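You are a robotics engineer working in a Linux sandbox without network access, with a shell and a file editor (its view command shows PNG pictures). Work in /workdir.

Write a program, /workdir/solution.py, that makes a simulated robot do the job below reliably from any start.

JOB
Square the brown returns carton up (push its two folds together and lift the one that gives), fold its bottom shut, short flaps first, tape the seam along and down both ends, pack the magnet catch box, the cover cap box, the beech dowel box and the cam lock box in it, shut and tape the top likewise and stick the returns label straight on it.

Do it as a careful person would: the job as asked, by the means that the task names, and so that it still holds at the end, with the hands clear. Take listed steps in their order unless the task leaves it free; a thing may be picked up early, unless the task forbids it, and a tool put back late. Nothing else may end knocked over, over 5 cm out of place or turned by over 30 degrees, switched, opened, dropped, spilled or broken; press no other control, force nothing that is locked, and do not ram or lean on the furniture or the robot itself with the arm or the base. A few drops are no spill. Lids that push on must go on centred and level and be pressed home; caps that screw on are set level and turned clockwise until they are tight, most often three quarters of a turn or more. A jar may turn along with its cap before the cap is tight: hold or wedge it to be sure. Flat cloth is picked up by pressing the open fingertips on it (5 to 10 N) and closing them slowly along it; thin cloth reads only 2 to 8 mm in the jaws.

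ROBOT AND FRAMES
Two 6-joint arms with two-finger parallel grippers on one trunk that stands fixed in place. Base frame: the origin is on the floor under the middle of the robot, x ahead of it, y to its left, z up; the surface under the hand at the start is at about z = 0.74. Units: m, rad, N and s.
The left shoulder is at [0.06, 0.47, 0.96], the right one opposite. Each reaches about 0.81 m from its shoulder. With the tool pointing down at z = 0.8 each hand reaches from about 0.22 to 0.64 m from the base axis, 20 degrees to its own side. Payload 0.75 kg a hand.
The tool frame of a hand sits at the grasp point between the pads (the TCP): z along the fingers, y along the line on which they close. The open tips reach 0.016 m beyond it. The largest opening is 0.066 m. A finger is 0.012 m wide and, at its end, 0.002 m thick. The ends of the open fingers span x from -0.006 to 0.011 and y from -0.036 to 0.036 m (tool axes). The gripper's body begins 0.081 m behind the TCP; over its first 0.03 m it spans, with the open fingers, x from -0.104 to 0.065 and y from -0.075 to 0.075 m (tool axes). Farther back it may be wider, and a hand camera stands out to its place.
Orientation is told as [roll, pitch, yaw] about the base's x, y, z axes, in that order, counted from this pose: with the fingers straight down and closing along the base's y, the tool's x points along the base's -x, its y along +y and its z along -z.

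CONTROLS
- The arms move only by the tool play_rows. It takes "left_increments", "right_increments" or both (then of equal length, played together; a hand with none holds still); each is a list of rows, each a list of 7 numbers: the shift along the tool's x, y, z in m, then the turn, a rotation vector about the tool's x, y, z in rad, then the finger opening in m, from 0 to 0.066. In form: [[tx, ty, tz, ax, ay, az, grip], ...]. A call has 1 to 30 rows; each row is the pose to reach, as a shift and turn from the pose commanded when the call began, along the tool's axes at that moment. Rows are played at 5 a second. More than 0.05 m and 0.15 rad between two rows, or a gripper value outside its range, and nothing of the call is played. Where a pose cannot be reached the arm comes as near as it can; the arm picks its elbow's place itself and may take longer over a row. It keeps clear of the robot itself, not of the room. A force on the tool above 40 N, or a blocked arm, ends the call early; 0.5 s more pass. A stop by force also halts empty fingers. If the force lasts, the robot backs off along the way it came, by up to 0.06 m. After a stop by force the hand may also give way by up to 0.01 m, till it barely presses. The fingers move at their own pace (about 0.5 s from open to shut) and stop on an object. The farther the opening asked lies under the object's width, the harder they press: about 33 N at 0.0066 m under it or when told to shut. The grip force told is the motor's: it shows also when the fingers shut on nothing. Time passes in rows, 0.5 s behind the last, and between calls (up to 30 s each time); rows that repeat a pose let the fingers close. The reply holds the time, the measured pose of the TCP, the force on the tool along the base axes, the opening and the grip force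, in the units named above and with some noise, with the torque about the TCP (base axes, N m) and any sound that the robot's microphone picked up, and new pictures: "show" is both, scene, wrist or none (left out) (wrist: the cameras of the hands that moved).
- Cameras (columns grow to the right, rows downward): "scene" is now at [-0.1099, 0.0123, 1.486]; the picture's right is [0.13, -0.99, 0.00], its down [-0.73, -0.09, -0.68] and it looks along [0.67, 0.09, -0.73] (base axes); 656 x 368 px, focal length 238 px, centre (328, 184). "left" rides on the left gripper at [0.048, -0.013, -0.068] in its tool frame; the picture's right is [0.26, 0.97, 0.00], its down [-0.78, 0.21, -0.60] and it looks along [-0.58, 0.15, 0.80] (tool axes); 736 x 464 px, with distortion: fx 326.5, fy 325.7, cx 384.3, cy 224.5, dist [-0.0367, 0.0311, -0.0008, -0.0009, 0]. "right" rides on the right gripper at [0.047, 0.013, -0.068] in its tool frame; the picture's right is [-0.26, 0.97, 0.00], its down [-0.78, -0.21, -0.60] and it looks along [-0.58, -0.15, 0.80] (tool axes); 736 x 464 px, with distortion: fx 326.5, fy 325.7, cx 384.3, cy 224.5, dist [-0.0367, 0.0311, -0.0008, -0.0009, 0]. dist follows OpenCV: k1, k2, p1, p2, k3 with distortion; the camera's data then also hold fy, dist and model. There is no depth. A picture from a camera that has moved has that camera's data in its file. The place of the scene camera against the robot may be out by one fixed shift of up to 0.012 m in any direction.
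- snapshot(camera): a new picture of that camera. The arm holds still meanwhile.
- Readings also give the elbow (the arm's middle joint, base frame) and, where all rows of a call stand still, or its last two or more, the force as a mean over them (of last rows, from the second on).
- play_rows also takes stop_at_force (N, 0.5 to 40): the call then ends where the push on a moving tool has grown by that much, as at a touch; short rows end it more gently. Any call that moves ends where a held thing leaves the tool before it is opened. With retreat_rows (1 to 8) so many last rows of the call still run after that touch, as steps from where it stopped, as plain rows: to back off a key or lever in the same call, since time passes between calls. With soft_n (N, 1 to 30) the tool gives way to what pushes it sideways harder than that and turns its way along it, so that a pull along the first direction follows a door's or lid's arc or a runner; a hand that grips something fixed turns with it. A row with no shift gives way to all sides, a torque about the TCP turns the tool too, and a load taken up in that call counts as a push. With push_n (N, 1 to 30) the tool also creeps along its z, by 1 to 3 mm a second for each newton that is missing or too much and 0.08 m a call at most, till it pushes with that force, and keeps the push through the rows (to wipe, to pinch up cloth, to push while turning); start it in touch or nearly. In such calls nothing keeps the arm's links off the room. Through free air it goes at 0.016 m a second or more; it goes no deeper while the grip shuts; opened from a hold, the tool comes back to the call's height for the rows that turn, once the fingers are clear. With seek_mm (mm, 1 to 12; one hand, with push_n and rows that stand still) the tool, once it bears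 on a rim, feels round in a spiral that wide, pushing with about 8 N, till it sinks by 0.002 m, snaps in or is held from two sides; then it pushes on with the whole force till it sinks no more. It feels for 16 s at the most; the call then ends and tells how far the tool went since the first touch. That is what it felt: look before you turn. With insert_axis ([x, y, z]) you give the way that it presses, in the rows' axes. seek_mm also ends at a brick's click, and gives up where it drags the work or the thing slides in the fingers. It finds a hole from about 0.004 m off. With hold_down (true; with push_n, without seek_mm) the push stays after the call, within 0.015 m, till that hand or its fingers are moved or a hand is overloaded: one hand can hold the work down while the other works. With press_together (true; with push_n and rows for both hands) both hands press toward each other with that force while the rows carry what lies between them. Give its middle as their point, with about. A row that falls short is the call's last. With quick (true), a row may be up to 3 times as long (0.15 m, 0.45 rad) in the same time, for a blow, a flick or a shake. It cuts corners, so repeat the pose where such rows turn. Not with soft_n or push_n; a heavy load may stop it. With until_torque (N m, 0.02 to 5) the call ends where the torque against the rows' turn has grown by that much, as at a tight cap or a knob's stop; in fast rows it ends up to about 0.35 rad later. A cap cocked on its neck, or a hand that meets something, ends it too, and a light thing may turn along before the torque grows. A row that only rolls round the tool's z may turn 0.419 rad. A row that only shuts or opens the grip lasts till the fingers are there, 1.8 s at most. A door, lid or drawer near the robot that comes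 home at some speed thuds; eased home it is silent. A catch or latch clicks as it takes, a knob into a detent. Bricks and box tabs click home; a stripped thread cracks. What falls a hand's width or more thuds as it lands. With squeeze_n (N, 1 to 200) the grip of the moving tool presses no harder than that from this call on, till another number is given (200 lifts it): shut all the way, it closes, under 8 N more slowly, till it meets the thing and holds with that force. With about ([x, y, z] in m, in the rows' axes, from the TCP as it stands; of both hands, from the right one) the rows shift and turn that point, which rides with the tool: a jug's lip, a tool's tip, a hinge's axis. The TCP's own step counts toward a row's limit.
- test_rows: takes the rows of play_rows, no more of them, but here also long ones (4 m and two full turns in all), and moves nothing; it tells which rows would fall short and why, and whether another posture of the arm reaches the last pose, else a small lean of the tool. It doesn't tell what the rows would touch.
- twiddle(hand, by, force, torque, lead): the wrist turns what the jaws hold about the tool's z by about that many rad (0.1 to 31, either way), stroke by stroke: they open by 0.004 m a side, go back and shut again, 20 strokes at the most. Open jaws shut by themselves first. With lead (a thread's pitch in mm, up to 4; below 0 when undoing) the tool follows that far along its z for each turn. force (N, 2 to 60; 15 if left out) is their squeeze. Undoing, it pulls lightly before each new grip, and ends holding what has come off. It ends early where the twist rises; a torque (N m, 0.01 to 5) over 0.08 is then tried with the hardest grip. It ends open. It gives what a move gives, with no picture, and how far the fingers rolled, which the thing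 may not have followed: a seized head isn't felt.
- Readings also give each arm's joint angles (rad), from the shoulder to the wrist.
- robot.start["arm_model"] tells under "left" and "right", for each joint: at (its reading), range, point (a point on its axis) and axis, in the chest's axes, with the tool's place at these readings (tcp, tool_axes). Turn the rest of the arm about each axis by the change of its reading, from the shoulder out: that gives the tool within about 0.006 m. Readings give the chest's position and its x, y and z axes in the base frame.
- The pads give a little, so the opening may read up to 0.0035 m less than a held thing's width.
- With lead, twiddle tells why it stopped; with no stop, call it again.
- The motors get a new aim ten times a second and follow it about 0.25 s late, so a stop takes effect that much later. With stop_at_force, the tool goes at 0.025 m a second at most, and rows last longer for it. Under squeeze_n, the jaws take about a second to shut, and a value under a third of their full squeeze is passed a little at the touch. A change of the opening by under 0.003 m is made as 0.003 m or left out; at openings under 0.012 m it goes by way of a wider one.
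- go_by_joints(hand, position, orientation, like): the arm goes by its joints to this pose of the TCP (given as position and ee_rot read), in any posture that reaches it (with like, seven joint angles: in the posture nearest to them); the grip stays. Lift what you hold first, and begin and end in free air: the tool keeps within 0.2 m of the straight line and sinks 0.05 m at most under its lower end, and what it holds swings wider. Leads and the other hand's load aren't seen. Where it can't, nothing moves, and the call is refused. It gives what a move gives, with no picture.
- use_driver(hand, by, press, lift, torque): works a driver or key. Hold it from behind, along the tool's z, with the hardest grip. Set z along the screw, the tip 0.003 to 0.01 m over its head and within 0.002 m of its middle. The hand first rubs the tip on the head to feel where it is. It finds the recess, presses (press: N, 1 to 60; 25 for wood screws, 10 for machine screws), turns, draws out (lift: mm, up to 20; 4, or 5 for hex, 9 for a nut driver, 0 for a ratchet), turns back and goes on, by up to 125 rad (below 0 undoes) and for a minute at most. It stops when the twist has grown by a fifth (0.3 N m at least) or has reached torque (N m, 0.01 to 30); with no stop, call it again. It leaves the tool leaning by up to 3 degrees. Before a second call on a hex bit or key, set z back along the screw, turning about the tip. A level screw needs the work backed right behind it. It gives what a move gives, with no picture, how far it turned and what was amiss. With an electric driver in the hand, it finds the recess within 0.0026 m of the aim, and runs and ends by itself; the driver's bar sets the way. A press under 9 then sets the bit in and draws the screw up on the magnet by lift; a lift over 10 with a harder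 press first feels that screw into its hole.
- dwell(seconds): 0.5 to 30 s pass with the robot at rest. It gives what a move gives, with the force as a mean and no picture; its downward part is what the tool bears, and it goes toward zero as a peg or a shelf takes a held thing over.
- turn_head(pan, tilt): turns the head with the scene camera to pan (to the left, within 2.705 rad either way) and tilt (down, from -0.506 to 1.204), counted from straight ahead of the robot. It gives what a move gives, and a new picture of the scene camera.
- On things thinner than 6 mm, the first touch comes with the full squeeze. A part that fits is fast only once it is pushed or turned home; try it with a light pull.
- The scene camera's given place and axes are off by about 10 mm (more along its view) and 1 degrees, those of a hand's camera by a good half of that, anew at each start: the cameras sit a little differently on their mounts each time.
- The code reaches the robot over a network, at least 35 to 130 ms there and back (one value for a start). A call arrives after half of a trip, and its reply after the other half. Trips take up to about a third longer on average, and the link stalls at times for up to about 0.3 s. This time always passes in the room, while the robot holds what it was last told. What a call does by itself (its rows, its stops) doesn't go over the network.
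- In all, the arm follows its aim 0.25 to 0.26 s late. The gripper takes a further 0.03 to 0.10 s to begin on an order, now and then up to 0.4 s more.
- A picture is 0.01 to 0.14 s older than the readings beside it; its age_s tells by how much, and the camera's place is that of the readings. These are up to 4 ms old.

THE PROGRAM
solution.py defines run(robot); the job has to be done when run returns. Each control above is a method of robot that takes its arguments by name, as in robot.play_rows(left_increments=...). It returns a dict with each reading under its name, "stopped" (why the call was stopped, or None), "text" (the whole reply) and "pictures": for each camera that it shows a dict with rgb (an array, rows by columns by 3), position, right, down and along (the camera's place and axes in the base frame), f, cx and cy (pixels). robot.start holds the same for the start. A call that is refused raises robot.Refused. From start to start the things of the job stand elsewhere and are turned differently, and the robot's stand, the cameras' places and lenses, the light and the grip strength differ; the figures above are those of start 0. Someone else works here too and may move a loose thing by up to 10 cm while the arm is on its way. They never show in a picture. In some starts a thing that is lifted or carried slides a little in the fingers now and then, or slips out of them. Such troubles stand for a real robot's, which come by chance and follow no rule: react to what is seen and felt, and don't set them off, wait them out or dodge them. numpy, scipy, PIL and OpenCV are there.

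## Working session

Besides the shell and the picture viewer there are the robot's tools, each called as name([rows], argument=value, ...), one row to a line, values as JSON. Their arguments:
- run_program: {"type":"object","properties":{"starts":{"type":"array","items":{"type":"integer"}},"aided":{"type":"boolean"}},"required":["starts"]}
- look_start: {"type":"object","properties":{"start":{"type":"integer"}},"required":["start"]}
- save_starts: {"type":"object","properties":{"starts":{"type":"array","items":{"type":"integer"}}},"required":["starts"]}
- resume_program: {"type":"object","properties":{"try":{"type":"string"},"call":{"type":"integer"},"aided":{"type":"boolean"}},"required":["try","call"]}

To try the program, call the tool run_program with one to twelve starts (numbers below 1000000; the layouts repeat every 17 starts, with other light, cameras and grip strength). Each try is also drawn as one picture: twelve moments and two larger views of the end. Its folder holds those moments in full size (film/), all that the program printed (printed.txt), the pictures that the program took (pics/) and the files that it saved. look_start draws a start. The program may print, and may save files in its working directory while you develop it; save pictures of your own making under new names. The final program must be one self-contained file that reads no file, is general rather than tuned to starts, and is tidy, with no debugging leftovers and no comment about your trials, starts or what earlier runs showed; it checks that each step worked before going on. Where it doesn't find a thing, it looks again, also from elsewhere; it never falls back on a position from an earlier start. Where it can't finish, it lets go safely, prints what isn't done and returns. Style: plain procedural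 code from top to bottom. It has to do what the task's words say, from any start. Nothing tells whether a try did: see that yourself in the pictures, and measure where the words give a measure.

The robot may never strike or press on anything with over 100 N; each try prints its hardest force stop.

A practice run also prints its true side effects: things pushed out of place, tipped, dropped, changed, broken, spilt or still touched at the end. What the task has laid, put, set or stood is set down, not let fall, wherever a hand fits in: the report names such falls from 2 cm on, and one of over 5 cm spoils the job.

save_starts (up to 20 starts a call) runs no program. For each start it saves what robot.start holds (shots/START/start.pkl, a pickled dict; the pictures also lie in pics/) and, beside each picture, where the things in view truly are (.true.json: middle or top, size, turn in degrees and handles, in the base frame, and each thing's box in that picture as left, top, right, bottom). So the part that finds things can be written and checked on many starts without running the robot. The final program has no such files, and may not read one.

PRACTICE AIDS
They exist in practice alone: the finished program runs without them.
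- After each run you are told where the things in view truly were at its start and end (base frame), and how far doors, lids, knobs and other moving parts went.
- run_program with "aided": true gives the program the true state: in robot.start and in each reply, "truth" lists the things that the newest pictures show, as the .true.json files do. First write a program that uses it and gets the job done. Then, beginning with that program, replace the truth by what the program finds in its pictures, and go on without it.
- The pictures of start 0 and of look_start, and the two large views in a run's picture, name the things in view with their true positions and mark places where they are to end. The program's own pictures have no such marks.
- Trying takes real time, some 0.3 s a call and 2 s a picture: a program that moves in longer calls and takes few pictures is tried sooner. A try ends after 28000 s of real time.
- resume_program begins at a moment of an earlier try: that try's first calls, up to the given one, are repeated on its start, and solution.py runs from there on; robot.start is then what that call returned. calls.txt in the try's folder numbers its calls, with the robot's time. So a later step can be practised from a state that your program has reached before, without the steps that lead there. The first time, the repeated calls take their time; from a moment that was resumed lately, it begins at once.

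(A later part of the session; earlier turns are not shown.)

```bash
cd /workdir && cat src/j_job.py src/dev_tools.py
```

```text
# ---------------------------------------------------------------- places for the work

TURNING, SEALING, PACKING = on_table(0.385, -0.06, 100), on_table(0.38, -0.05, 135), on_table(0.365, -0.01, 133)


def footing(roll):
    """The test that the carton stands clear of other things, and well back from the table's edge."""
    points = carton_points(roll)
    return lambda stand: min(room_for(points, [stand]), (stand[0, 3] - JOB.edge - 0.065) / 0.025)


def turning_test(first_roll, last_roll):
    return lambda stand: plan_turn(stand, first_roll, stand, last_roll)[0]


def sliding_test(roll, other=None):
    """The test that the carton can be slid to another stand, or else swivelled a little."""
    return lambda stand: plan_slide(stand, either(other, stand @ spin(Z, 12)), roll)[0]


def sealing_tests(roll):
    plans = [plan_end_hold, plan_side_hold, plan_taping, plan_short_folds,
             lambda top: plan_long_folds(top, -30 * (roll == UPRIGHT))]
    return [footing(roll)] + [lambda stand, plan=plan: plan(rim(stand, roll))[0] for plan in plans]


def packing_tests():
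    return ([footing(UPRIGHT), lambda stand: plan_spreading(rim(stand, UPRIGHT))[0]]
            + [lambda stand, slot=slot: plan_packing(stand, slot)[0] for slot in SLOTS]
            + [lambda stand, name=name: plan_picking(name, stand)[0] for name in BOX_INKS if name not in JOB.packed]
            + [lambda stand, side=side: plan_closing_up(stand, side)[0] for side in (1, -1)])


def place_for(preferred, tests, what):
    score, place = best_place(preferred, tests)
    log("   PLACE", what, "%.2f" % score, "" if place is None else "(%.3f %.3f %.0f)" % (*place[:2, 3], yaw_of(place)))  #D
    if place is None:
        raise Trouble(f"there is no room to {what}")
    return place


def make_ready(preferred, tests, what):
    """Slides the carton, in one or two goes, to where it passes the tests, unless it does so where it stands."""
    for _ in range(3):
        score = min(test(JOB.stand) for test in tests)
        log("   ready", what, "%.2f" % score)  #D
        if score > 0.15:
            return
        goal = place_for(preferred, tests, what)
        if score > 0 and min(test(goal) for test in tests) < score + 0.1:
            return
        if plan_slide(JOB.stand, goal, JOB.roll)[0] < 0.1:
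            legs = [lambda stand: plan_slide(JOB.stand, stand, JOB.roll)[0], sliding_test(JOB.roll, goal)]
            slide_carton(place_for(blend(JOB.stand, goal, 0.5), [footing(JOB.roll)] + legs, "slide the carton"))
        slide_carton(goal)


# ---------------------------------------------------------------- the job

def look_round():
    """Finds all the things, so as to keep clear of them."""
    find_board()
    survey_boxes(list(BOX_INKS), JOB.board[:3, 3])
    park(LEFT)
    find_label()
    find_gun()
    park(RIGHT)


def make_room():
    """Draws the board with the boxes aside for a while, if it stands where the carton has to be packed."""
    JOB.skew, JOB.flaps = 0.0, np.zeros((2, 4))
    if JOB.board_home is None and best_place(PACKING, packing_tests())[0] < 0.2:
        view = find_board()
        survey_boxes(list(BOX_INKS), JOB.board[:3, 3])

        def worth(move_by):
            moved = put(pose(move_by) @ JOB.board, corners((-0.1, -0.1, -BOARD[2]), (0.1, 0.1, -BOARD[2]), 20)[::20])
            new = moved[np.abs(put(inverse(JOB.board), moved)[:, :2]).max(axis=1) > 0.115]
            return min(np.mean(sample(hue(view), project(view, new)) < 0.2), 0.85) + min(plan_board_drag(move_by)[0], 0.2)

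        home = JOB.board
        drag_board(max((0.07 * spin(Z, heading)[:3, 0] for heading in (70, 90, 50, 110)), key=worth))
        JOB.board_home = home
        survey_boxes(list(BOX_INKS), JOB.board[:3, 3])
        park(LEFT)


def put_board_back():
    for _ in range(3 * (JOB.board_home is not None)):
        find_board()
        if apart(JOB.board, JOB.board_home) < 0.025:
            return
        drag_board((JOB.board_home - JOB.board)[:3, 3])


def lying_flat():
    """The flat carton's pose, with room for the fingers at its folds; None if it does not lie flat."""
    flat = see_flat()
    if flat is not None and plan_breaking(flat)[0] < 0.15:
        tests = [lambda goal: room_for(FLAT_POINTS, [goal]) + 0.5, lambda goal: plan_breaking(goal)[0],
                 lambda goal: plan_dragging(flat, goal)[0]]
        drag_flat(flat, place_for(flat, tests, "get at the carton's folds"))
        return see_flat()
    return flat


def square_up():
    flat = lying_flat()
    if flat is not None:
        JOB.skew, JOB.flaps = 0.0, np.zeros((2, 4))
        JOB.blocks.pop("carton", None)
        tests = [footing(LYING), lambda stand: plan_opening(flat, stand @ spin(Z, -90))[0], turning_test(LYING, UPSIDE_DOWN)]
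        goal = place_for(blend(flat @ spin(Z, 90), TURNING, 0.7), tests, "open the carton") @ spin(Z, -90)
        note_carton(flat @ spin(Z, 90), LYING)
        del JOB.blocks["carton"]
        open_past_square(break_open(flat), goal, SQUARING)
        park(LEFT, RIGHT)
    see_carton(others=[(LYING, skew) for skew in (-20, -40, -60)])
    if abs(JOB.skew) > 8:
        raise Trouble("the carton does not stay square")


def turn_over(roll, *later_tests):
    """Gives the carton a quarter turn, to a place that suits what comes later."""
    first = JOB.roll
    if first != roll % 360:
        make_ready(TURNING, [footing(first), turning_test(first, roll)], "turn the carton")
        tests = [footing(roll), lambda goal: plan_turn(JOB.stand, first, goal, roll)[0], *later_tests]
        turn_carton(place_for(TURNING, tests, "turn the carton"), roll)


def turn_upside_down():
    turn_over(UPSIDE_DOWN, sliding_test(UPSIDE_DOWN))


def fold_shut():
    """The long flaps do not go down unless the short ones have stayed level."""
    tests, points = sealing_tests(JOB.roll), carton_points(JOB.roll)
    if JOB.packed and JOB.board_home is not None:
        tests.append(lambda stand: distance(put(stand, points), board_blocks(JOB.board_home)) / 0.015 + 0.5)
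    make_ready(SEALING, tests, "shut the carton")
    if upper_flaps()[LONG].max() < 20:
        fold_short_flaps()
    fold_long_flaps()
    if upper_flaps()[LONG].min() < 30:
        raise Trouble("the long flaps do not fold down")


def turn_on_side():
    turn_over(270, turning_test(270, 360), sliding_test(UPRIGHT))


def turn_upright():
    turn_over(360, sliding_test(UPRIGHT))


def open_top():
    make_ready(PACKING, packing_tests(), "pack the carton")
    spread_long_flaps()
    if upper_flaps()[LONG].max() > -15:
        raise Trouble("the long flaps do not stay spread")


def pack_boxes():
    survey_boxes([name for name in BOX_INKS if name not in JOB.packed], JOB.board[:3, 3])
    for name, slot in zip(BOX_INKS, SLOTS):
        if name not in JOB.packed:
            pack_box(name, slot)


def stick_label():
    find_label()
    take_label()
    lay_label()


STEPS = [(calibrate, "finding the carton"), (look_round, "finding the other things"),
         (make_room, "making room"), (square_up, "squaring the carton up"),
         (turn_upside_down, "turning it upside down"), (fold_shut, "folding the bottom shut"),
         (tape_seam, "taping the bottom"), (turn_on_side, "turning it on its side"), (turn_upright, "turning it upright"),
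         (open_top, "opening the top"), (pack_boxes, "packing the boxes"), (close_up_boxes, "pushing the boxes together"),
         (fold_shut, "folding the top shut"), (tape_seam, "taping the top"), (stick_label, "sticking the label on"),
         (press_label, "pressing the label down"), (put_board_back, "putting the board back")]


def back_off():
    """Draws the hands back from whatever they touch, and parks them."""
    for arm in ARMS:
        relax(arm)
    with suppress(Trouble):
        glide(*((arm, [arm.goal] * 2) for arm in ARMS))
    for arm in ARMS:
        with suppress(Trouble):
            move(arm, raised(arm.goal @ shift(z=-0.02), 0.01), raised(arm.goal @ shift(z=-0.04), 0.05), speed=0.05)
    for arm in ARMS:
        try:
            park(arm)
        except Trouble:
            go_by_joints(arm, best_posture(arm, [parked(arm)])[1])


def persist(step):
    for tries_left in (2, 1, 0):
        try:
            return step()
        except Trouble as why:
            log("   TROUBLE", why)  #D
            if not tries_left or any(len(arm.held) for arm in ARMS):
                raise
            back_off()
            if "carton" in JOB.blocks:
                see_carton()

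# ---------------------------------------------------------------- development only
import pickle, time, base64, zlib, traceback
DEV = SimpleNamespace(calls=0, truth=[], n=0, log=None, tag="", clock=0.0, quiet=False, rows=[], names=[])
def log(*a):
    if DEV.log is None: DEV.log = open("log.txt", "w")
    print(*a, file=DEV.log, flush=True)
class Counted:
    def __init__(s, robot): s._r = robot
    def __getattr__(s, name):
        a = getattr(s._r, name)
        if name in ("start", "Refused"): return a
        def call(**kw):
            r = a(**kw)
            DEV.calls += 1
            if isinstance(r, dict):
                if r.get("truth") and name == "snapshot": DEV.truth = r["truth"]
                DEV.clock = r.get("clock", DEV.clock)
            return r
        return call
def fmt(v, k=1, d=1): return "[" + " ".join("%.*f" % (d, x * k) for x in v) + "]"
def trace(arms, reply):
    extra = [l for l in reply["text"].split("\n") if l and "joints allow" not in l and not l.startswith(("left_", "right_", "clock", "chest", "head", "stops so", "truth", "pictures"))]
    for arm in arms:
        e = twist_of(pose(-arm.goal[:3, 3]) @ arm.pose @ inverse(pose((0, 0, 0), arm.goal[:3, :3])))
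        log("    %d %s p%s e%s r%s f%s w%.1f q%s" % (DEV.calls, arm.name[0], fmt(put(arm.pose, TIP * Z), 1, 3), fmt(e[:3], 1000), fmt(np.degrees(e[3:])), fmt(arm.force, 1, 0), arm.width * 1000, fmt(arm.q, 1, 1)))
        c = postures_as_read(arm, arm.sent) if postures(arm, pose(arm.error[6:9]) @ arm.sent) else arm.q
        DEV.rows.append((DEV.calls, arm.name, arm.q, arm.aim, c, arm.force, arm.torque, arm.drag.copy(), arm.push.copy(), arm.load))
    if extra or reply["stopped"]: log("    !!", reply["stopped"], "|".join(extra)[:300])
def angles(tr):
    K, phi, flaps = true_carton()
    where = "" if K is None else "K%s x%s z%s" % (fmt(K[:3, 3], 1, 3), fmt(K[:3, 0], 1, 2), fmt(K[:3, 2], 1, 2))
    return "%s phi=%.1f " % (where, phi) + " ".join("%s=%.0f" % kv for kv in sorted(flaps.items()) if abs(kv[1]) > 1.5)
def keep(view, name):
    DEV.n += 1
    file = "v%03d%s_%s" % (DEV.n, name[0], DEV.tag)
    with open(file + ".pkl", "wb") as f:
        v = dict(vars(view)); v["rgb"] = view.rgb.astype(np.uint8)
        pickle.dump({"view": v, "name": DEV.tag, "calls": DEV.calls, "truth": DEV.truth, "arms": [dict(vars(a)) for a in ARMS], "job": {k: x for k, x in vars(JOB).items() if k != "robot"}}, f)
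    log(" ", file, "t=%.0f" % DEV.clock, angles(DEV.truth) if name == "scene" else "")
def peek(tag, arm=None):
    old, DEV.tag = DEV.tag, tag
    v = look(arm); DEV.tag = old
    return v
def true(name):
    for t in DEV.truth:
        if t["name"] in (name, ("brown returns carton " + name).strip()): return t
def true_carton():
    """Tube frame (x to the left wall, y to the back wall, z to the top), wall angle, flap angles."""
    w = true("left wall") or true("right wall")
    phi = w["now"] if w else (180 - true("back wall")["now"] if true("back wall") else 90)
    s = vec(-math.cos(math.radians(phi)), math.sin(math.radians(phi)), 0); n = vec(s[1], -s[0], 0)
    mid = {"front": (-0.075 * s, -Y, 0.0505), "back": (0.075 * s, Y, 0.0505), "left": (0.105 * X, n, 0.047), "right": (-0.105 * X, -n, 0.047)}
    A, B, flaps = [], [], {}
    for k, (c, out, h) in mid.items():
        t = true("" if k == "front" else k + " wall")
        if t and "centre" in t: A.append(c + 0.002 * out); B.append(t["centre"])
        for e, sg in (("top", 1), ("bottom", -1)):
            t = true("%s %s flap" % (k, e))
            if t:
                p = c + 0.002 * out + sg * h * Z; f = math.radians(t["now"]); flaps[k[0] + e[0]] = t["now"]
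                A += [p, p + 0.038 * (sg * math.cos(f) * Z - math.sin(f) * out)]; B += [t["pivot"], t["centre"]]
    if len(A) < 4: return None, phi, flaps
    A, B = np.array(A), np.array(B, float)
    u, _, vt = np.linalg.svd((B - B.mean(0)).T @ (A - A.mean(0))); R = u @ np.diag([1, 1, np.linalg.det(u @ vt)]) @ vt
    return pose(B.mean(0) - R @ A.mean(0), R), phi, flaps
def true_flat():
    K, phi, _ = true_carton()
    c = put(K, 0.075 * vec(math.cos(math.radians(phi)), -math.sin(math.radians(phi)), 0))
    return on_table(c[0], c[1], yaw_of(K) - 90)
def checkpoint(name):
    DEV.tag = name
    log("==", name, "call", DEV.calls, "t=%.0f" % DEV.clock, "real %.0f" % (time.time() - DEV.t0))
    with open("ck_%s.pkl" % name, "wb") as f:
        pickle.dump({"name": name, "truth": DEV.truth, "calls": DEV.calls, "arms": [dict(vars(a)) for a in ARMS], "job": {k: v for k, v in vars(JOB).items() if k != "robot"}}, f)
def dev_run(robot, steps):
    DEV.t0 = time.time()
    robot = Counted(robot)
    names = [s.__name__ + "2" * (s in steps[:k]) for k, s in enumerate(steps)]
    steps = list(zip(steps, names))
    if RESUME:
        ck = pickle.loads(zlib.decompress(base64.b64decode(RESUME)))
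        for a, d in zip(ARMS, ck["arms"]): vars(a).update(d)
        vars(JOB).update(ck["job"]); JOB.robot = robot; DEV.calls = ck["calls"]; DEV.truth = ck.get("truth", [])
        steps = steps[names.index(FIRST or ck["name"]):]
    else:
        begin(robot)
    try:
        for s, name in steps:
            checkpoint(name)
            persist(s)
            if name == LAST: break
        checkpoint("end")
    except Exception:
        tb = traceback.format_exc().strip().split("\n"); log("FAILED", tb[-1], [l.split(", ", 1)[1] for l in tb if l.startswith("  File")][-6:]); print("FAILED", tb[-1])
    with open("rows.pkl", "wb") as f: pickle.dump(DEV.rows, f)
def spy(arm, eye, target, low=0.79):
    best = None
    for h in range(0, 360, 15):
        T = aiming(arm, np.array(eye, float), target, h) @ np.eye(4)
        for roll in range(0, 360, 15):
            T = aiming(arm, np.array(eye, float), target, h); room, q = best_posture(arm, [T])
            z = min(put(T, p)[2] for p in ((0, 0.04, 0.016), (0, -0.04, 0.016), (0, 0.075, -0.09), (0, -0.075, -0.09), (-0.104, 0, -0.12), (0, 0, -0.2)))
            if z > low and room > 0.05 and (best is None or min(room, 0.3) + z > best[0]): best = (min(room, 0.3) + z, T, q)
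            break
    if best is None: raise Trouble("no spy pose")
    swing(arm, best[1], best[2])
def true_stand():
    K, phi, _ = true_carton()
    x = K[:3, 0] if JOB.stand[:3, 0] @ K[:3, 0] > 0 else -K[:3, 0]
    return on_table(K[0, 3], K[1, 3], math.degrees(math.atan2(x[1], x[0])))
def true_things():
    JOB.blocks = getattr(JOB, "blocks", {})
    for t in DEV.truth:
        key = {"label feeder": "feeder", "returns board": "board", "red tape gun": "gun"}.get(t["name"], t["name"] if t["name"].endswith(" box") else None)
        if key: s = t["size"]; JOB.blocks[key] = [block(on_table(*t["centre"][:2], t["yaw"]), (-s[0] / 2, -s[1] / 2, 0), (s[0] / 2, s[1] / 2, t["foot_top_z"][1] - TABLE))]
def compare_carton(stand, roll, skew, flaps, share):
    K, phi, fl = true_carton()
    text = "    carton r%d (%.3f %.3f %.1f) skew %.1f flaps %s share %.2f" % (roll, *stand[:2, 3], yaw_of(stand), skew, fmt(flaps[int(roll == 180)], 1, 0), share)
    if K is not None: text += " ERR %s %.1f skew %.1f" % (fmt((stand - K)[:2, 3], 1000), wrap(yaw_of(stand) - yaw_of(K), 180), phi - 90)
    log(text)
def gun_true():
    t = true("red tape gun")
    return pose(t["centre"]) @ spin(Z, t["yaw"]) @ shift(0.0343 + 0.1074, 0.008 - 0.0624)
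```

```bash
cd /workdir && cat src/e_fold.py src/f_flaps.py
```

```text
# ---------------------------------------------------------------- the carton

# A stand is a frame on the table under the carton's middle, with x along its length, toward the left hand.
LENGTH, WIDTH, CARD, FLAP = 0.21, 0.15, 0.004, 0.076
LONG_WALL, SHORT_WALL = 0.101, 0.094
END, TOP = LENGTH / 2 + CARD, CARD / 2
UPRIGHT, LYING, UPSIDE_DOWN = 0, 90, 180


def middle_height(roll, skew=0.0):
    """The height of the carton's middle as it rests on the table, rolled about its length from upright."""
    up, across = math.cos(math.radians(roll)), abs(math.sin(math.radians(roll)))
    return across * (WIDTH / 2 * math.cos(math.radians(skew)) + CARD) + abs(up) * (LONG_WALL / 2 + (CARD / 2 if up > 0 else FLAP))


def carton_at(stand, roll, lift=0.0, skew=0.0):
    return stand @ shift(z=middle_height(roll, skew) + lift) @ spin(X, roll)


def carton_blocks(frame, skew, flaps):
    """The walls and flaps about the carton's middle.

    flaps has a row of angles for the top and one for the bottom: the two long flaps, then the two short ones.
    """
    blocks = []
    for wall, side in enumerate((-1, 1, -1, 1)):
        if wall < 2:
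            face, span, height = spin(Z, -skew) @ shift(y=side * WIDTH / 2) @ spin(Z, skew + 90 * side), LENGTH, LONG_WALL
        else:
            face, span, height = shift(side * LENGTH / 2) @ spin(Z, 90 - 90 * side - skew), WIDTH, SHORT_WALL
        blocks.append(block(frame @ face, (0, -span / 2, -height / 2), (CARD, span / 2, height / 2)))
        for end, angle in zip((0, 180), flaps[:, wall]):
            hinge = frame @ face @ spin(X, end) @ shift(CARD / 2, 0, height / 2) @ spin(Y, -angle)
            blocks.append(block(hinge, (-CARD / 2, 0.002 - span / 2, 0), (CARD / 2, span / 2 - 0.002, FLAP)))
    return blocks


def carton_points(roll):
    """Points on the edges of the walls and flaps, in the frame of the stand."""
    blocks = carton_blocks(carton_at(np.eye(4), roll, skew=JOB.skew), JOB.skew, JOB.flaps)
    return block_edges(blocks, 0.012)(blocks)[0]


def note_carton(stand, roll):
    JOB.stand, JOB.roll, points = stand, roll % 360, carton_points(roll)
    JOB.blocks["carton"] = [block(stand, points.min(axis=0), points.max(axis=0))]


def upper_flaps():
    """The angles of the flaps that are uppermost; writing to them changes what is known of the carton."""
    return JOB.flaps[int(JOB.roll == UPSIDE_DOWN)]


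def spot_carton(view, roll, skew):
    """The stand, to a centimetre, near the known one at which the carton's outline best parts card from the rest."""
    vote, best = np.clip(4 * (hue(view) - 0.6), -1, 1), (-math.inf, None)
    moves = corners((-0.14, -0.14, 0), (0.14, 0.14, 0), 29)[::29]
    for turn in range(-48, 49, 8):
        stand = JOB.stand @ spin(Z, turn)
        blocks = carton_blocks(carton_at(stand, roll, skew=skew), skew, JOB.flaps)
        points, ahead = block_edges(blocks, 0.012)(blocks)
        sides = silhouette_sides(view, points, ahead, blocks, [])
        normals = (normals_at(project(view, points), project(view, ahead)) * sides[:, None])[sides != 0]
        pixels = project(view, points[sides != 0] + moves[:, None])
        score = np.nan_to_num(sample(vote, pixels - 3 * normals) - sample(vote, pixels + 3 * normals)).mean(axis=1)
        score -= 0.5 * np.linalg.norm(moves, axis=1) + 0.002 * abs(turn)
        best = max(best, (score.max(), pose(moves[score.argmax()]) @ stand), key=lambda each: each[0])
    return best[1]


def sight_carton(view, roll, skew, loose):
    """Fits the carton. Gives the share of its outline that fits, and its stand, roll, skew and flaps."""
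    def unpack(x):
        return stand @ shift(x[0], x[1]) @ spin(Z, x[2]), roll, skew + x[3], JOB.flaps + x[4:].reshape(2, 4)

    def blocks_at(x):
        moved, _, skewed, flaps = unpack(x)
        return carton_blocks(carton_at(moved, roll, skew=skewed), skewed, flaps)

    stand, play = spot_carton(view, roll, skew), np.full((2, 4), 0.5)
    play[int(roll == UPSIDE_DOWN)] = loose
    edges, hiding = block_edges(blocks_at(np.zeros(12)), 0.006), robot_blocks()
    sizes = np.r_[0.02, 0.02, 10, 2 + 6 * (roll == LYING), play.ravel()]
    x, share = fit_outline(view, warmth(view), lambda x: edges(blocks_at(x)), sizes, (8, 6, 4, 2.5, 2), 10,
                           lambda x: silhouette_sides(view, *edges(blocks_at(x)), blocks_at(x), hiding))
    compare_carton(*unpack(x), share)  #D
    return share, *unpack(x)


def see_carton(loose=1.0, others=()):
    """Finds the carton anew, and its upper flaps within about so many degrees. Gives how far it had moved.

    Where it does not look as expected, the other pairs of roll and skew are tried as well.
    """
    for _ in range(3):
        view = look()
        found = [sight_carton(view, JOB.roll, JOB.skew, loose)]
        found += [sight_carton(view, *other, loose) for other in others if found[0][0] < 0.85]
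        share, stand, roll, skew, flaps = max(found, key=lambda each: each[0] + 0.06 * (each is found[0]))
        if share > 0.55:
            moved = np.abs(put(stand, (END * X, -END * X)) - put(JOB.stand, (END * X, -END * X))).max()
            JOB.skew, JOB.flaps = skew, flaps
            note_carton(stand, roll)
            return moved
        take(JOB.robot.dwell(seconds=1.0))
    raise Trouble("the carton is not to be seen as it should stand")


def check_carton_stayed():
    if see_carton() > 0.008:
        raise Lost("the carton has been moved")


def both(plans, part, squeeze=0.0, along=X, speed=0.08):
    """Takes both hands through a part of their plans, pressing toward each other."""
    glide(*((arm, plan[part], -squeeze * arm.side * along) for arm, plan in zip(ARMS, plans)), speed=speed)


def together(found, room=1.0):
    """The merit, the plans and the first postures of what was found for each arm."""
    return min(room, *(each[0] for each in found)), [each[1] for each in found], [each[2] for each in found]


def take_places(planned, grips, what):
    """Brings both hands to the beginnings of their plans."""
    score, plans, starts = planned
    log("   places", what, round(score, 2))  #D
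    if score <= 0:
        raise Trouble(f"the arms find no way to {what}")
    for arm, plan, posture, grip in zip(ARMS, plans, starts, grips):
        arm.grip = grip
        swing(arm, plan[0], posture)
    return plans


# ---------------------------------------------------------------- squaring up

FLAT_POINTS = outline(rectangle((-0.127, -0.255), (0.127, 0.105), 0.005), 0.012)[0]
FOLD_GRIPS = (OPEN, 0.045)

# By how much the right fold is lifted, step by step, and how hard the folds are pushed together.
BREAKING = [(0, 10), (0.008, 14), (0.012, 16), (0.015, 18), (0.015, 18), (0.01, 20), (0.01, 22), (0, 24), (0, 26), (0, 28)]

# The opening angle, the tilt, the two hands' leans, the part of the way to the goal, and the squeeze.
SQUARING = [(22, 0, 25, 22, 0, 16), (35, 0.5, 25, 22, 0.05, 11), (60, 1, 30, 22, 0.55, 6), (85, 1, 42, 22, 1, 4),
            (105, 15, 50, 34, 1, 3), (137, 42, 60, 58, 1, 3.5), (105, 12, 50, 32, 1, 1.5), (90, 0, 44, 24, 1, 0)]


def see_flat(near=None):
    """The flat carton's pose as the scene camera sees it, near a pose or anywhere; None where it does not lie flat."""
    view = look()
    flat = spot_flat_carton(view) if near is None else near
    sight = None if flat is None else sight_flat_carton(view, flat, 8)
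    if sight:
        def moved(x):
            return flat @ nudge((x[0], x[1], 0, 0, 0, x[2]))

        def misfit(x):
            return sight[1] @ twist_of(inverse(moved(x) @ sight[0]) @ view.camera)

        x = solve(misfit, vec(0.1, 0.1, 0.5), 15.0, rounds=2)[0]
        log("    flat", fmt(moved(x)[:2, 3], 1, 3), "%.1f" % yaw_of(moved(x)), "misfit %.1f" % np.linalg.norm(misfit(x)), "ERR", fmt((moved(x) - true_flat())[:2, 3], 1000) if true_carton()[0] is not None else "")  #D
        return moved(x) if np.linalg.norm(misfit(x)) < 15 else None


def check_flat_stayed(flat):
    seen = see_flat(flat)
    if seen is None or np.abs(put(seen, FLAT_POINTS) - put(flat, FLAT_POINTS)).max() > 0.006:
        raise Lost("the carton has been moved")


def front_corner(point, heading, lean):
    """The leaning fingers' pose with the leading corners of their tips at a point."""
    return fingers(point, heading, lean) @ shift(x=0.003)


def astride(point, lean):
    """The right hand's pose with its outer fingertip at a point, and the inner one over the carton."""
    return fingers(point, 90, lean, 90) @ shift(y=FOLD_GRIPS[1] / 2)


def at_fold(arm, flat, gap, height):
    """The arm's fingertips beside the flat carton's fold on its side, at a height over the table."""
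    if arm is LEFT:
        return flat @ front_corner((0, LENGTH / 2 + gap, 0.006 + height), -90, 23)
    return flat @ astride((0, -LENGTH / 2 - WIDTH - gap, 0.0025 + height), 22)


def fold_grips(flat, angle, tilt, left_lean, right_lean):
    """Both hands' poses at the folds, with the carton opened to an angle and tilted up on its lower right edge."""
    edge = vec(0, -LENGTH / 2, CARD)
    left = edge + LENGTH * spin(X, tilt)[:3, 1] + 0.0035 * Z
    right = edge - WIDTH * spin(X, tilt - angle)[:3, 1] + 0.0015 * Z
    return flat @ front_corner(left, -90, left_lean), flat @ astride(right, right_lean)


def plan_at_folds(ways):
    """The merit of a way for each hand, for the fingers as well as for the arms."""
    room = min(distance(np.concatenate([put(T, finger_points(grip)) for T in way]), things("carton"))
               for way, grip in zip(ways, FOLD_GRIPS))
    return together([best_plan(arm, [way], obstacles("carton")) for arm, way in zip(ARMS, ways)], room / 0.015)


def plan_breaking(flat):
    return plan_at_folds([[at_fold(arm, flat, *stop) for stop in ((0.012, 0.08), (0.009, 0.03), (0.006, 0.003))] for arm in ARMS])


def plan_opening(flat, goal):
    return plan_at_folds(list(zip(*(fold_grips(blend(flat, goal, key[4]), *key[:4]) for key in SQUARING))))


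def dragging_way(start, goal, stance):
    way = [blend(start, goal, part) @ stance for part in (0, 0.33, 0.67, 1)]
    return [raised(way[0], 0.05), *way, raised(way[-1], 0.06)]


def drag(arms, plans, force):
    """Sets the fingertips flat on a thing, and draws it over the table."""
    glide(*((arm, [raised(plan[1], 0.005)]) for arm, plan in zip(arms, plans)), speed=0.05)
    settle(*arms)
    feel(*((arm, -0.0015 * Z) for arm in arms))
    ways = [[raised(T, (arm.goal - plan[1])[2, 3]) for T in plan[1:]] for arm, plan in zip(arms, plans)]
    glide(*((arm, [way[0]] * 2, -force * Z) for arm, way in zip(arms, ways)))
    glide(*((arm, way[1:-1]) for arm, way in zip(arms, ways)), speed=0.04)
    glide(*((arm, [way[-2], way[-2]], 0 * Z) for arm, way in zip(arms, ways)))
    glide(*((arm, way[-1:]) for arm, way in zip(arms, ways)))
    park(*arms)


def plan_dragging(flat, goal):
    spots = {"left": [(-0.01, 0.06, 0.01), (-0.07, 0.06, 0.01), (-0.09, 0.08, 0.01)],
             "right": [(-0.01, -0.18, 0.015), (-0.06, -0.21, 0.015), (0.03, -0.12, 0.015)]}
    return together([best_plan(arm, [dragging_way(flat, goal, fingers(spot, -heading * arm.side, 4))
                                     for spot in spots[arm.name] for heading in (60, 90, 30)], obstacles("carton"), 0.4)
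                     for arm in ARMS])


def drag_flat(flat, goal):
    plans = take_places(plan_dragging(flat, goal), (0.04, 0.04), "draw the flat carton clear")
    check_flat_stayed(flat)
    drag(ARMS, plans, 7)


def between_tips(poses):
    """From the right hand's outer fingertip to the left hand's fingertips."""
    return put(poses[0], TIP * Z) - put(poses[1], (0, -FOLD_GRIPS[1] / 2, TIP))


def break_open(flat):
    """Pushes the flat carton's two folds together and lifts the right one, until it gives. Gives the carton's pose.

    The left fingertips stand on the table. The right one pushes level with the crease: any lower, the card locks.
    """
    plans, inward = take_places(plan_breaking(flat), FOLD_GRIPS, "get at the carton's folds"), flat[:3, 1]
    check_flat_stayed(flat)
    both(plans, slice(1, None), speed=0.06)
    settle(LEFT, RIGHT)
    feel((LEFT, -0.0015 * Z), (RIGHT, -0.0015 * Z))
    log("   TOUCH", fmt([(arm.goal - at_fold(arm, flat, 0, 0))[2, 3] for arm in ARMS], 1000))  #D
    glide((LEFT, [LEFT.goal] * 2, -5 * Z), (RIGHT, [raised(RIGHT.goal, 0.0015)] * 2))
    feel((RIGHT, 0.003 * inward))
    log("   LOW %.1f" % (1000 * np.linalg.norm(between_tips((LEFT.pose, RIGHT.pose)))), fmt(miss(LEFT), 1000), fmt(miss(RIGHT), 1000))  #D
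    move(RIGHT, pose(-0.005 * inward) @ RIGHT.goal, pose(0.0065 * Z - 0.005 * inward) @ RIGHT.goal)
    settle(RIGHT, within=0.0007)
    log("   UP", fmt(miss(RIGHT), 1000))  #D
    feel((RIGHT, 0.002 * inward))
    span, low = np.linalg.norm(between_tips((LEFT.pose, RIGHT.pose))), RIGHT.goal
    log("   SPAN %.1f" % (1000 * span), fmt(miss(LEFT), 1000), fmt(miss(RIGHT), 1000)); peek("c", RIGHT)  #D
    for lift, squeeze in BREAKING:
        along = unit(between_tips((LEFT.pose, RIGHT.pose)))
        give_way(RIGHT, along)
        lifted = pose(lift * unit(Z - along * along[2])) @ RIGHT.goal
        glide((LEFT, [LEFT.goal] * 3, -6 * Z - squeeze * along),
              (RIGHT, [blend(RIGHT.goal, lifted, part) for part in (0.33, 0.67, 1)], squeeze * along))
        across = between_tips((LEFT.pose, RIGHT.pose))
        shrunk, height = span - np.linalg.norm(across), -across[2]
        log("   B", squeeze, "h %.0f" % (1000 * height), "shrunk %.1f" % (1000 * shrunk), fmt(miss(LEFT), 1000), fmt(miss(RIGHT), 1000), "F", fmt(LEFT.force, 1, 0), fmt(RIGHT.force, 1, 0), "w%.1f" % (1000 * RIGHT.width)); peek("b")  #D
        if shrunk > 0.015 and height < 0.03:
            raise Trouble("the fingers slip off the carton's folds")
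        if shrunk > 0.009 and height > 0.04:
            return flat @ shift(y=(LEFT.pose - at_fold(LEFT, flat, 0, 0))[:3, 3] @ inward)
    glide((LEFT, [LEFT.goal], -5 * Z - 8 * inward), (RIGHT, [low], 8 * inward), speed=0.04)
    raise Trouble("the carton does not open")


def open_past_square(flat, goal, keys):
    """Takes the folds through the keys, well past square, so that the carton springs back square."""
    for before, after in zip(keys, keys[1:]):
        grips = [fold_grips(blend(flat, goal, key[4]), *key[:4]) for key in np.linspace(before, after, 5)[1:]]
        both(list(zip(*grips)), slice(None), after[5], unit(between_tips(grips[-1])), 0.06)
        log("   A", after[0], fmt(miss(LEFT), 1000), fmt(miss(RIGHT), 1000), "F", fmt(LEFT.force, 1, 0), fmt(RIGHT.force, 1, 0), "w%.1f" % (1000 * RIGHT.width)); peek("phi%d" % after[0])  #D
        if after[0] > 130:
            take(JOB.robot.dwell(seconds=5))
    away = [shift(*(0.02 * arm.side * goal[:3, 1] + 0.01 * Z)) @ arm.goal for arm in ARMS]
    both([[T] for T in away], slice(None), speed=0.05)
    glide((LEFT, [shift(y=0.03, z=0.15) @ away[0]]), (RIGHT, [raised(away[1], 0.06)]), speed=0.2)
    JOB.skew = -1.5
    note_carton(goal @ spin(Z, 90), LYING)


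# ---------------------------------------------------------------- moving the carton

def clasp(arm, spot, bearing, twirl):
    """The open fingertips flat on the short wall at the arm's end, the hand tilted a little toward a bearing."""
    return (pose(arm.side * END * X + spot) @ spin(X, bearing) @ spin(Z, 90 + 90 * arm.side) @ shift(-0.0007)
            @ fingers((0, 0, 0), 0, 83, twirl))


def cage(arm, diagonal, roll, lean, twirl):
    """The open fingers astride an upright corner at the arm's end."""
    upright = spin(X, -roll) @ spin(Z, 90 - 90 * arm.side)
    corner = upright @ shift(END, diagonal * (WIDTH / 2 + CARD), 0.025) @ spin(Z, 45 * diagonal)
    return corner @ fingers((0.006 * math.cos(math.radians(lean)) - OPEN / 2, 0, 0), 180, lean, twirl)


def plan_carrying(way, grips, outward, leeway_out):
    """Plans for both hands to come in along the outward line, take the carton through a list of poses, and leave."""
    found = []
    for arm in ARMS:
        out, options = pose(arm.side * leeway_out * outward), []
        for grip in grips(arm):
            options.append([way[0] @ out @ grip, *(carton @ grip for carton in way), way[-1] @ out @ grip,
                            raised(way[-1] @ out @ grip, 0.01)])
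        found.append(best_plan(arm, options, obstacles("carton")))
    room = room_for(put(inverse(carton_at(np.eye(4), UPRIGHT)), carton_points(UPRIGHT)), way[2:])
    return together(found, room)


def plan_turn(start, first_roll, goal, last_roll):
    """A turn about the carton's length by a quarter or not at all, held between the hands by its short walls."""
    way = [carton_at(blend(start, goal, part), first_roll + (last_roll - first_roll) * part, 0.015)
           for part in np.linspace(0, 1, 9)]
    way = [carton_at(start, first_roll), *way, carton_at(goal, last_roll, 0.003)]
    up = sum(spin(X, -roll)[:3, 2] for roll in {first_roll, last_roll})
    spot = up * (0, 0.033, 0.036 if up[2] > 0 else 0.005)
    return plan_carrying(way, lambda arm: [clasp(arm, spot, offset - (first_roll + last_roll) / 2, twirl)
                                           for offset in (45, -45, 30, -30) for twirl in (0, 180)], X, 0.022)


def plan_slide(start, goal, roll):
    """A slide on the table, with the hands astride opposite corners. Flaps that stand up need them to lean well.

    On its side the carton has no upright corners, and is carried instead.
    """
    if roll % 180:
        return plan_turn(start, roll, goal, roll)
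    way = [carton_at(blend(start, goal, part), roll) for part in np.linspace(0, 1, 7)]
    leans = (55, 47, 40, 62) + (32, 25) * int(JOB.flaps[int(roll == UPSIDE_DOWN)].min() > 80)
    return max((plan_carrying(way, lambda arm: [cage(arm, diagonal, roll, lean, 0) for lean in leans],
                              spin(X, -roll)[:3, :3] @ unit((1, diagonal, 0)), 0.025) for diagonal in (-1, 1)),
               key=lambda each: each[0])


def carry(planned, squeeze, what):
    plans = take_places(planned, (OPEN, OPEN), what)
    check_carton_stayed()
    first, last = (unit(plans[0][k][:3, 3] - plans[0][k + step][:3, 3]) for k, step in ((0, 1), (-2, -1)))
    both(plans, slice(1, 2), speed=0.04)
    both([[plan[1]] * 3 for plan in plans], slice(None), squeeze, first)
    both(plans, slice(2, -3), squeeze, last)
    both(plans, slice(-3, -2), squeeze, last, 0.03)
    both([[plan[-3]] * 3 for plan in plans], slice(None))
    both(plans, slice(-2, None), speed=0.06)


def turn_carton(stand, roll):
    before = JOB.roll
    carry(plan_turn(JOB.stand, before, stand, roll), 8, "turn the carton")
    note_carton(stand, roll)
    see_carton(others=[(before, JOB.skew)])
    if JOB.roll == before:
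        raise Trouble("the carton has not turned over")


def slide_carton(stand):
    carry(plan_slide(JOB.stand, stand, JOB.roll), 8 if JOB.roll % 180 else 4, "slide the carton")
    note_carton(stand, JOB.roll)
    see_carton()


# ---------------------------------------------------------------- the flaps

LONG, SHORT = slice(0, 2), slice(2, 4)
SPREAD = -35


def rim(stand=None, roll=None):
    """The frame amid the hinges of the long flaps that are uppermost."""
    stand, roll = (JOB.stand, JOB.roll) if stand is None else (stand, roll)
    return stand @ shift(z=middle_height(roll) + LONG_WALL / 2)


def long_hinge(top, side):
    """The frame of a long flap's hinge, with x outward and z up."""
    return top @ spin(Z, 90 * side) @ shift(x=(WIDTH + CARD) / 2)


def short_hinge(top, side):
    return top @ spin(Z, 90 - 90 * side) @ shift((LENGTH + CARD) / 2, 0, (SHORT_WALL - LONG_WALL) / 2)


def on_flap(hinge, angle, radius, skew, lean, roll, gap=0.0):
    """The fingertips on the outer face of a flap that is folded in by an angle."""
    return hinge @ fingers(put(spin(Y, -angle), (CARD + gap, 0, radius)), 180 + skew, lean, roll)


def plan_pair(options_for):
    """The best plans for both hands, the right one clear of the left."""
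    found, blocks = [], obstacles("carton")
    for arm in ARMS:
        found.append(best_plan(arm, options_for(arm), blocks))
        blocks = blocks + [each for T in (found[0][1] or [])[4:-4:3] for each in hand_blocks(T)]
    return together(found)


def there_and_back(first, way, lift):
    """A plan that leads to a way and along it, comes back by four poses, and rises from there."""
    return [first, *way, *way[-2:-6:-1], raised(way[-5], lift)]


def plan_spreading(top):
    def option(arm, lean, skew):
        way = [on_flap(long_hinge(top, -arm.side), angle, 0.05, skew, lean, 0, -0.012) for angle in range(18, -79, -12)]
        return there_and_back(raised(way[0], 0.05), way, 0.05)
    return plan_pair(lambda arm: [option(arm, *each) for each in ((30, 90), (30, 110), (40, 90), (30, 70))])


def plan_short_folds(top):
    def option(arm, roll):
        hinge = short_hinge(top, arm.side)
        way = [on_flap(hinge, angle, 0.045, 0, np.interp(angle, (90, 135, 180), (20, 10, -5)), roll)
               for angle in np.linspace(0, 165, 9)]
        return there_and_back(on_flap(hinge, 0, 0.05, 0, 20, roll, 0.022), way, 0.085)
    return plan_pair(lambda arm: [option(arm, roll) for roll in (90, -90)])


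def plan_long_folds(top, first):
    """Plans to fold in the long flaps, which stand at the first angle."""
    def option(arm, *stance):
        hinge = long_hinge(top, -arm.side)
        way = [on_flap(hinge, angle, np.interp(angle, (-30, 0), (0.055, 0.04)), *stance)
               for angle in (*np.linspace(first, 30, 4), 45, 60, 75, 88, 97)]
        return there_and_back(on_flap(hinge, first, 0.06, *stance, 0.032), way, 0.04)
    return plan_pair(lambda arm: [option(arm, skew, lean, roll) for lean in (40, 50) for skew in (30, 0, -30, 45, -45)
                                  for roll in (180, 90, -90)])


def bend_flaps(planned, force, what, which, angle):
    """Takes both hands through their plans, letting the creases set halfway, and looks for the flaps near an angle.

    The hands go step by step, since the carton slides away from one that gets ahead.
    """
    plans = take_places(planned, (0.0, 0.0), what)
    check_carton_stayed()
    both(plans, slice(1, 2), speed=0.04)
    for k in range(2, len(plans[0]) - 5):
        glide(*((arm, [plan[k]], force * unit((plan[k] - plan[k - 1])[:3, 3])) for arm, plan in zip(ARMS, plans)), speed=0.04)
    peek("bent")  #D
    take(JOB.robot.dwell(seconds=5))
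    both(plans, slice(-5, None), speed=0.06)
    upper_flaps()[which] = angle
    note_carton(JOB.stand, JOB.roll)
    park(LEFT, RIGHT)
    see_carton(12)


def spread_long_flaps():
    """Bends the long flaps outward, so that the hand fits in between them."""
    bend_flaps(plan_spreading(rim()), 0, "spread the flaps", LONG, SPREAD)


def fold_short_flaps():
    """Folds the short flaps well past level, so that they spring back to level."""
    bend_flaps(plan_short_folds(rim()), 0, "fold the short flaps", SHORT, 90)


def fold_long_flaps():
    bend_flaps(plan_long_folds(rim(), upper_flaps()[LONG].min()), 6, "fold the long flaps", LONG, 52)
```

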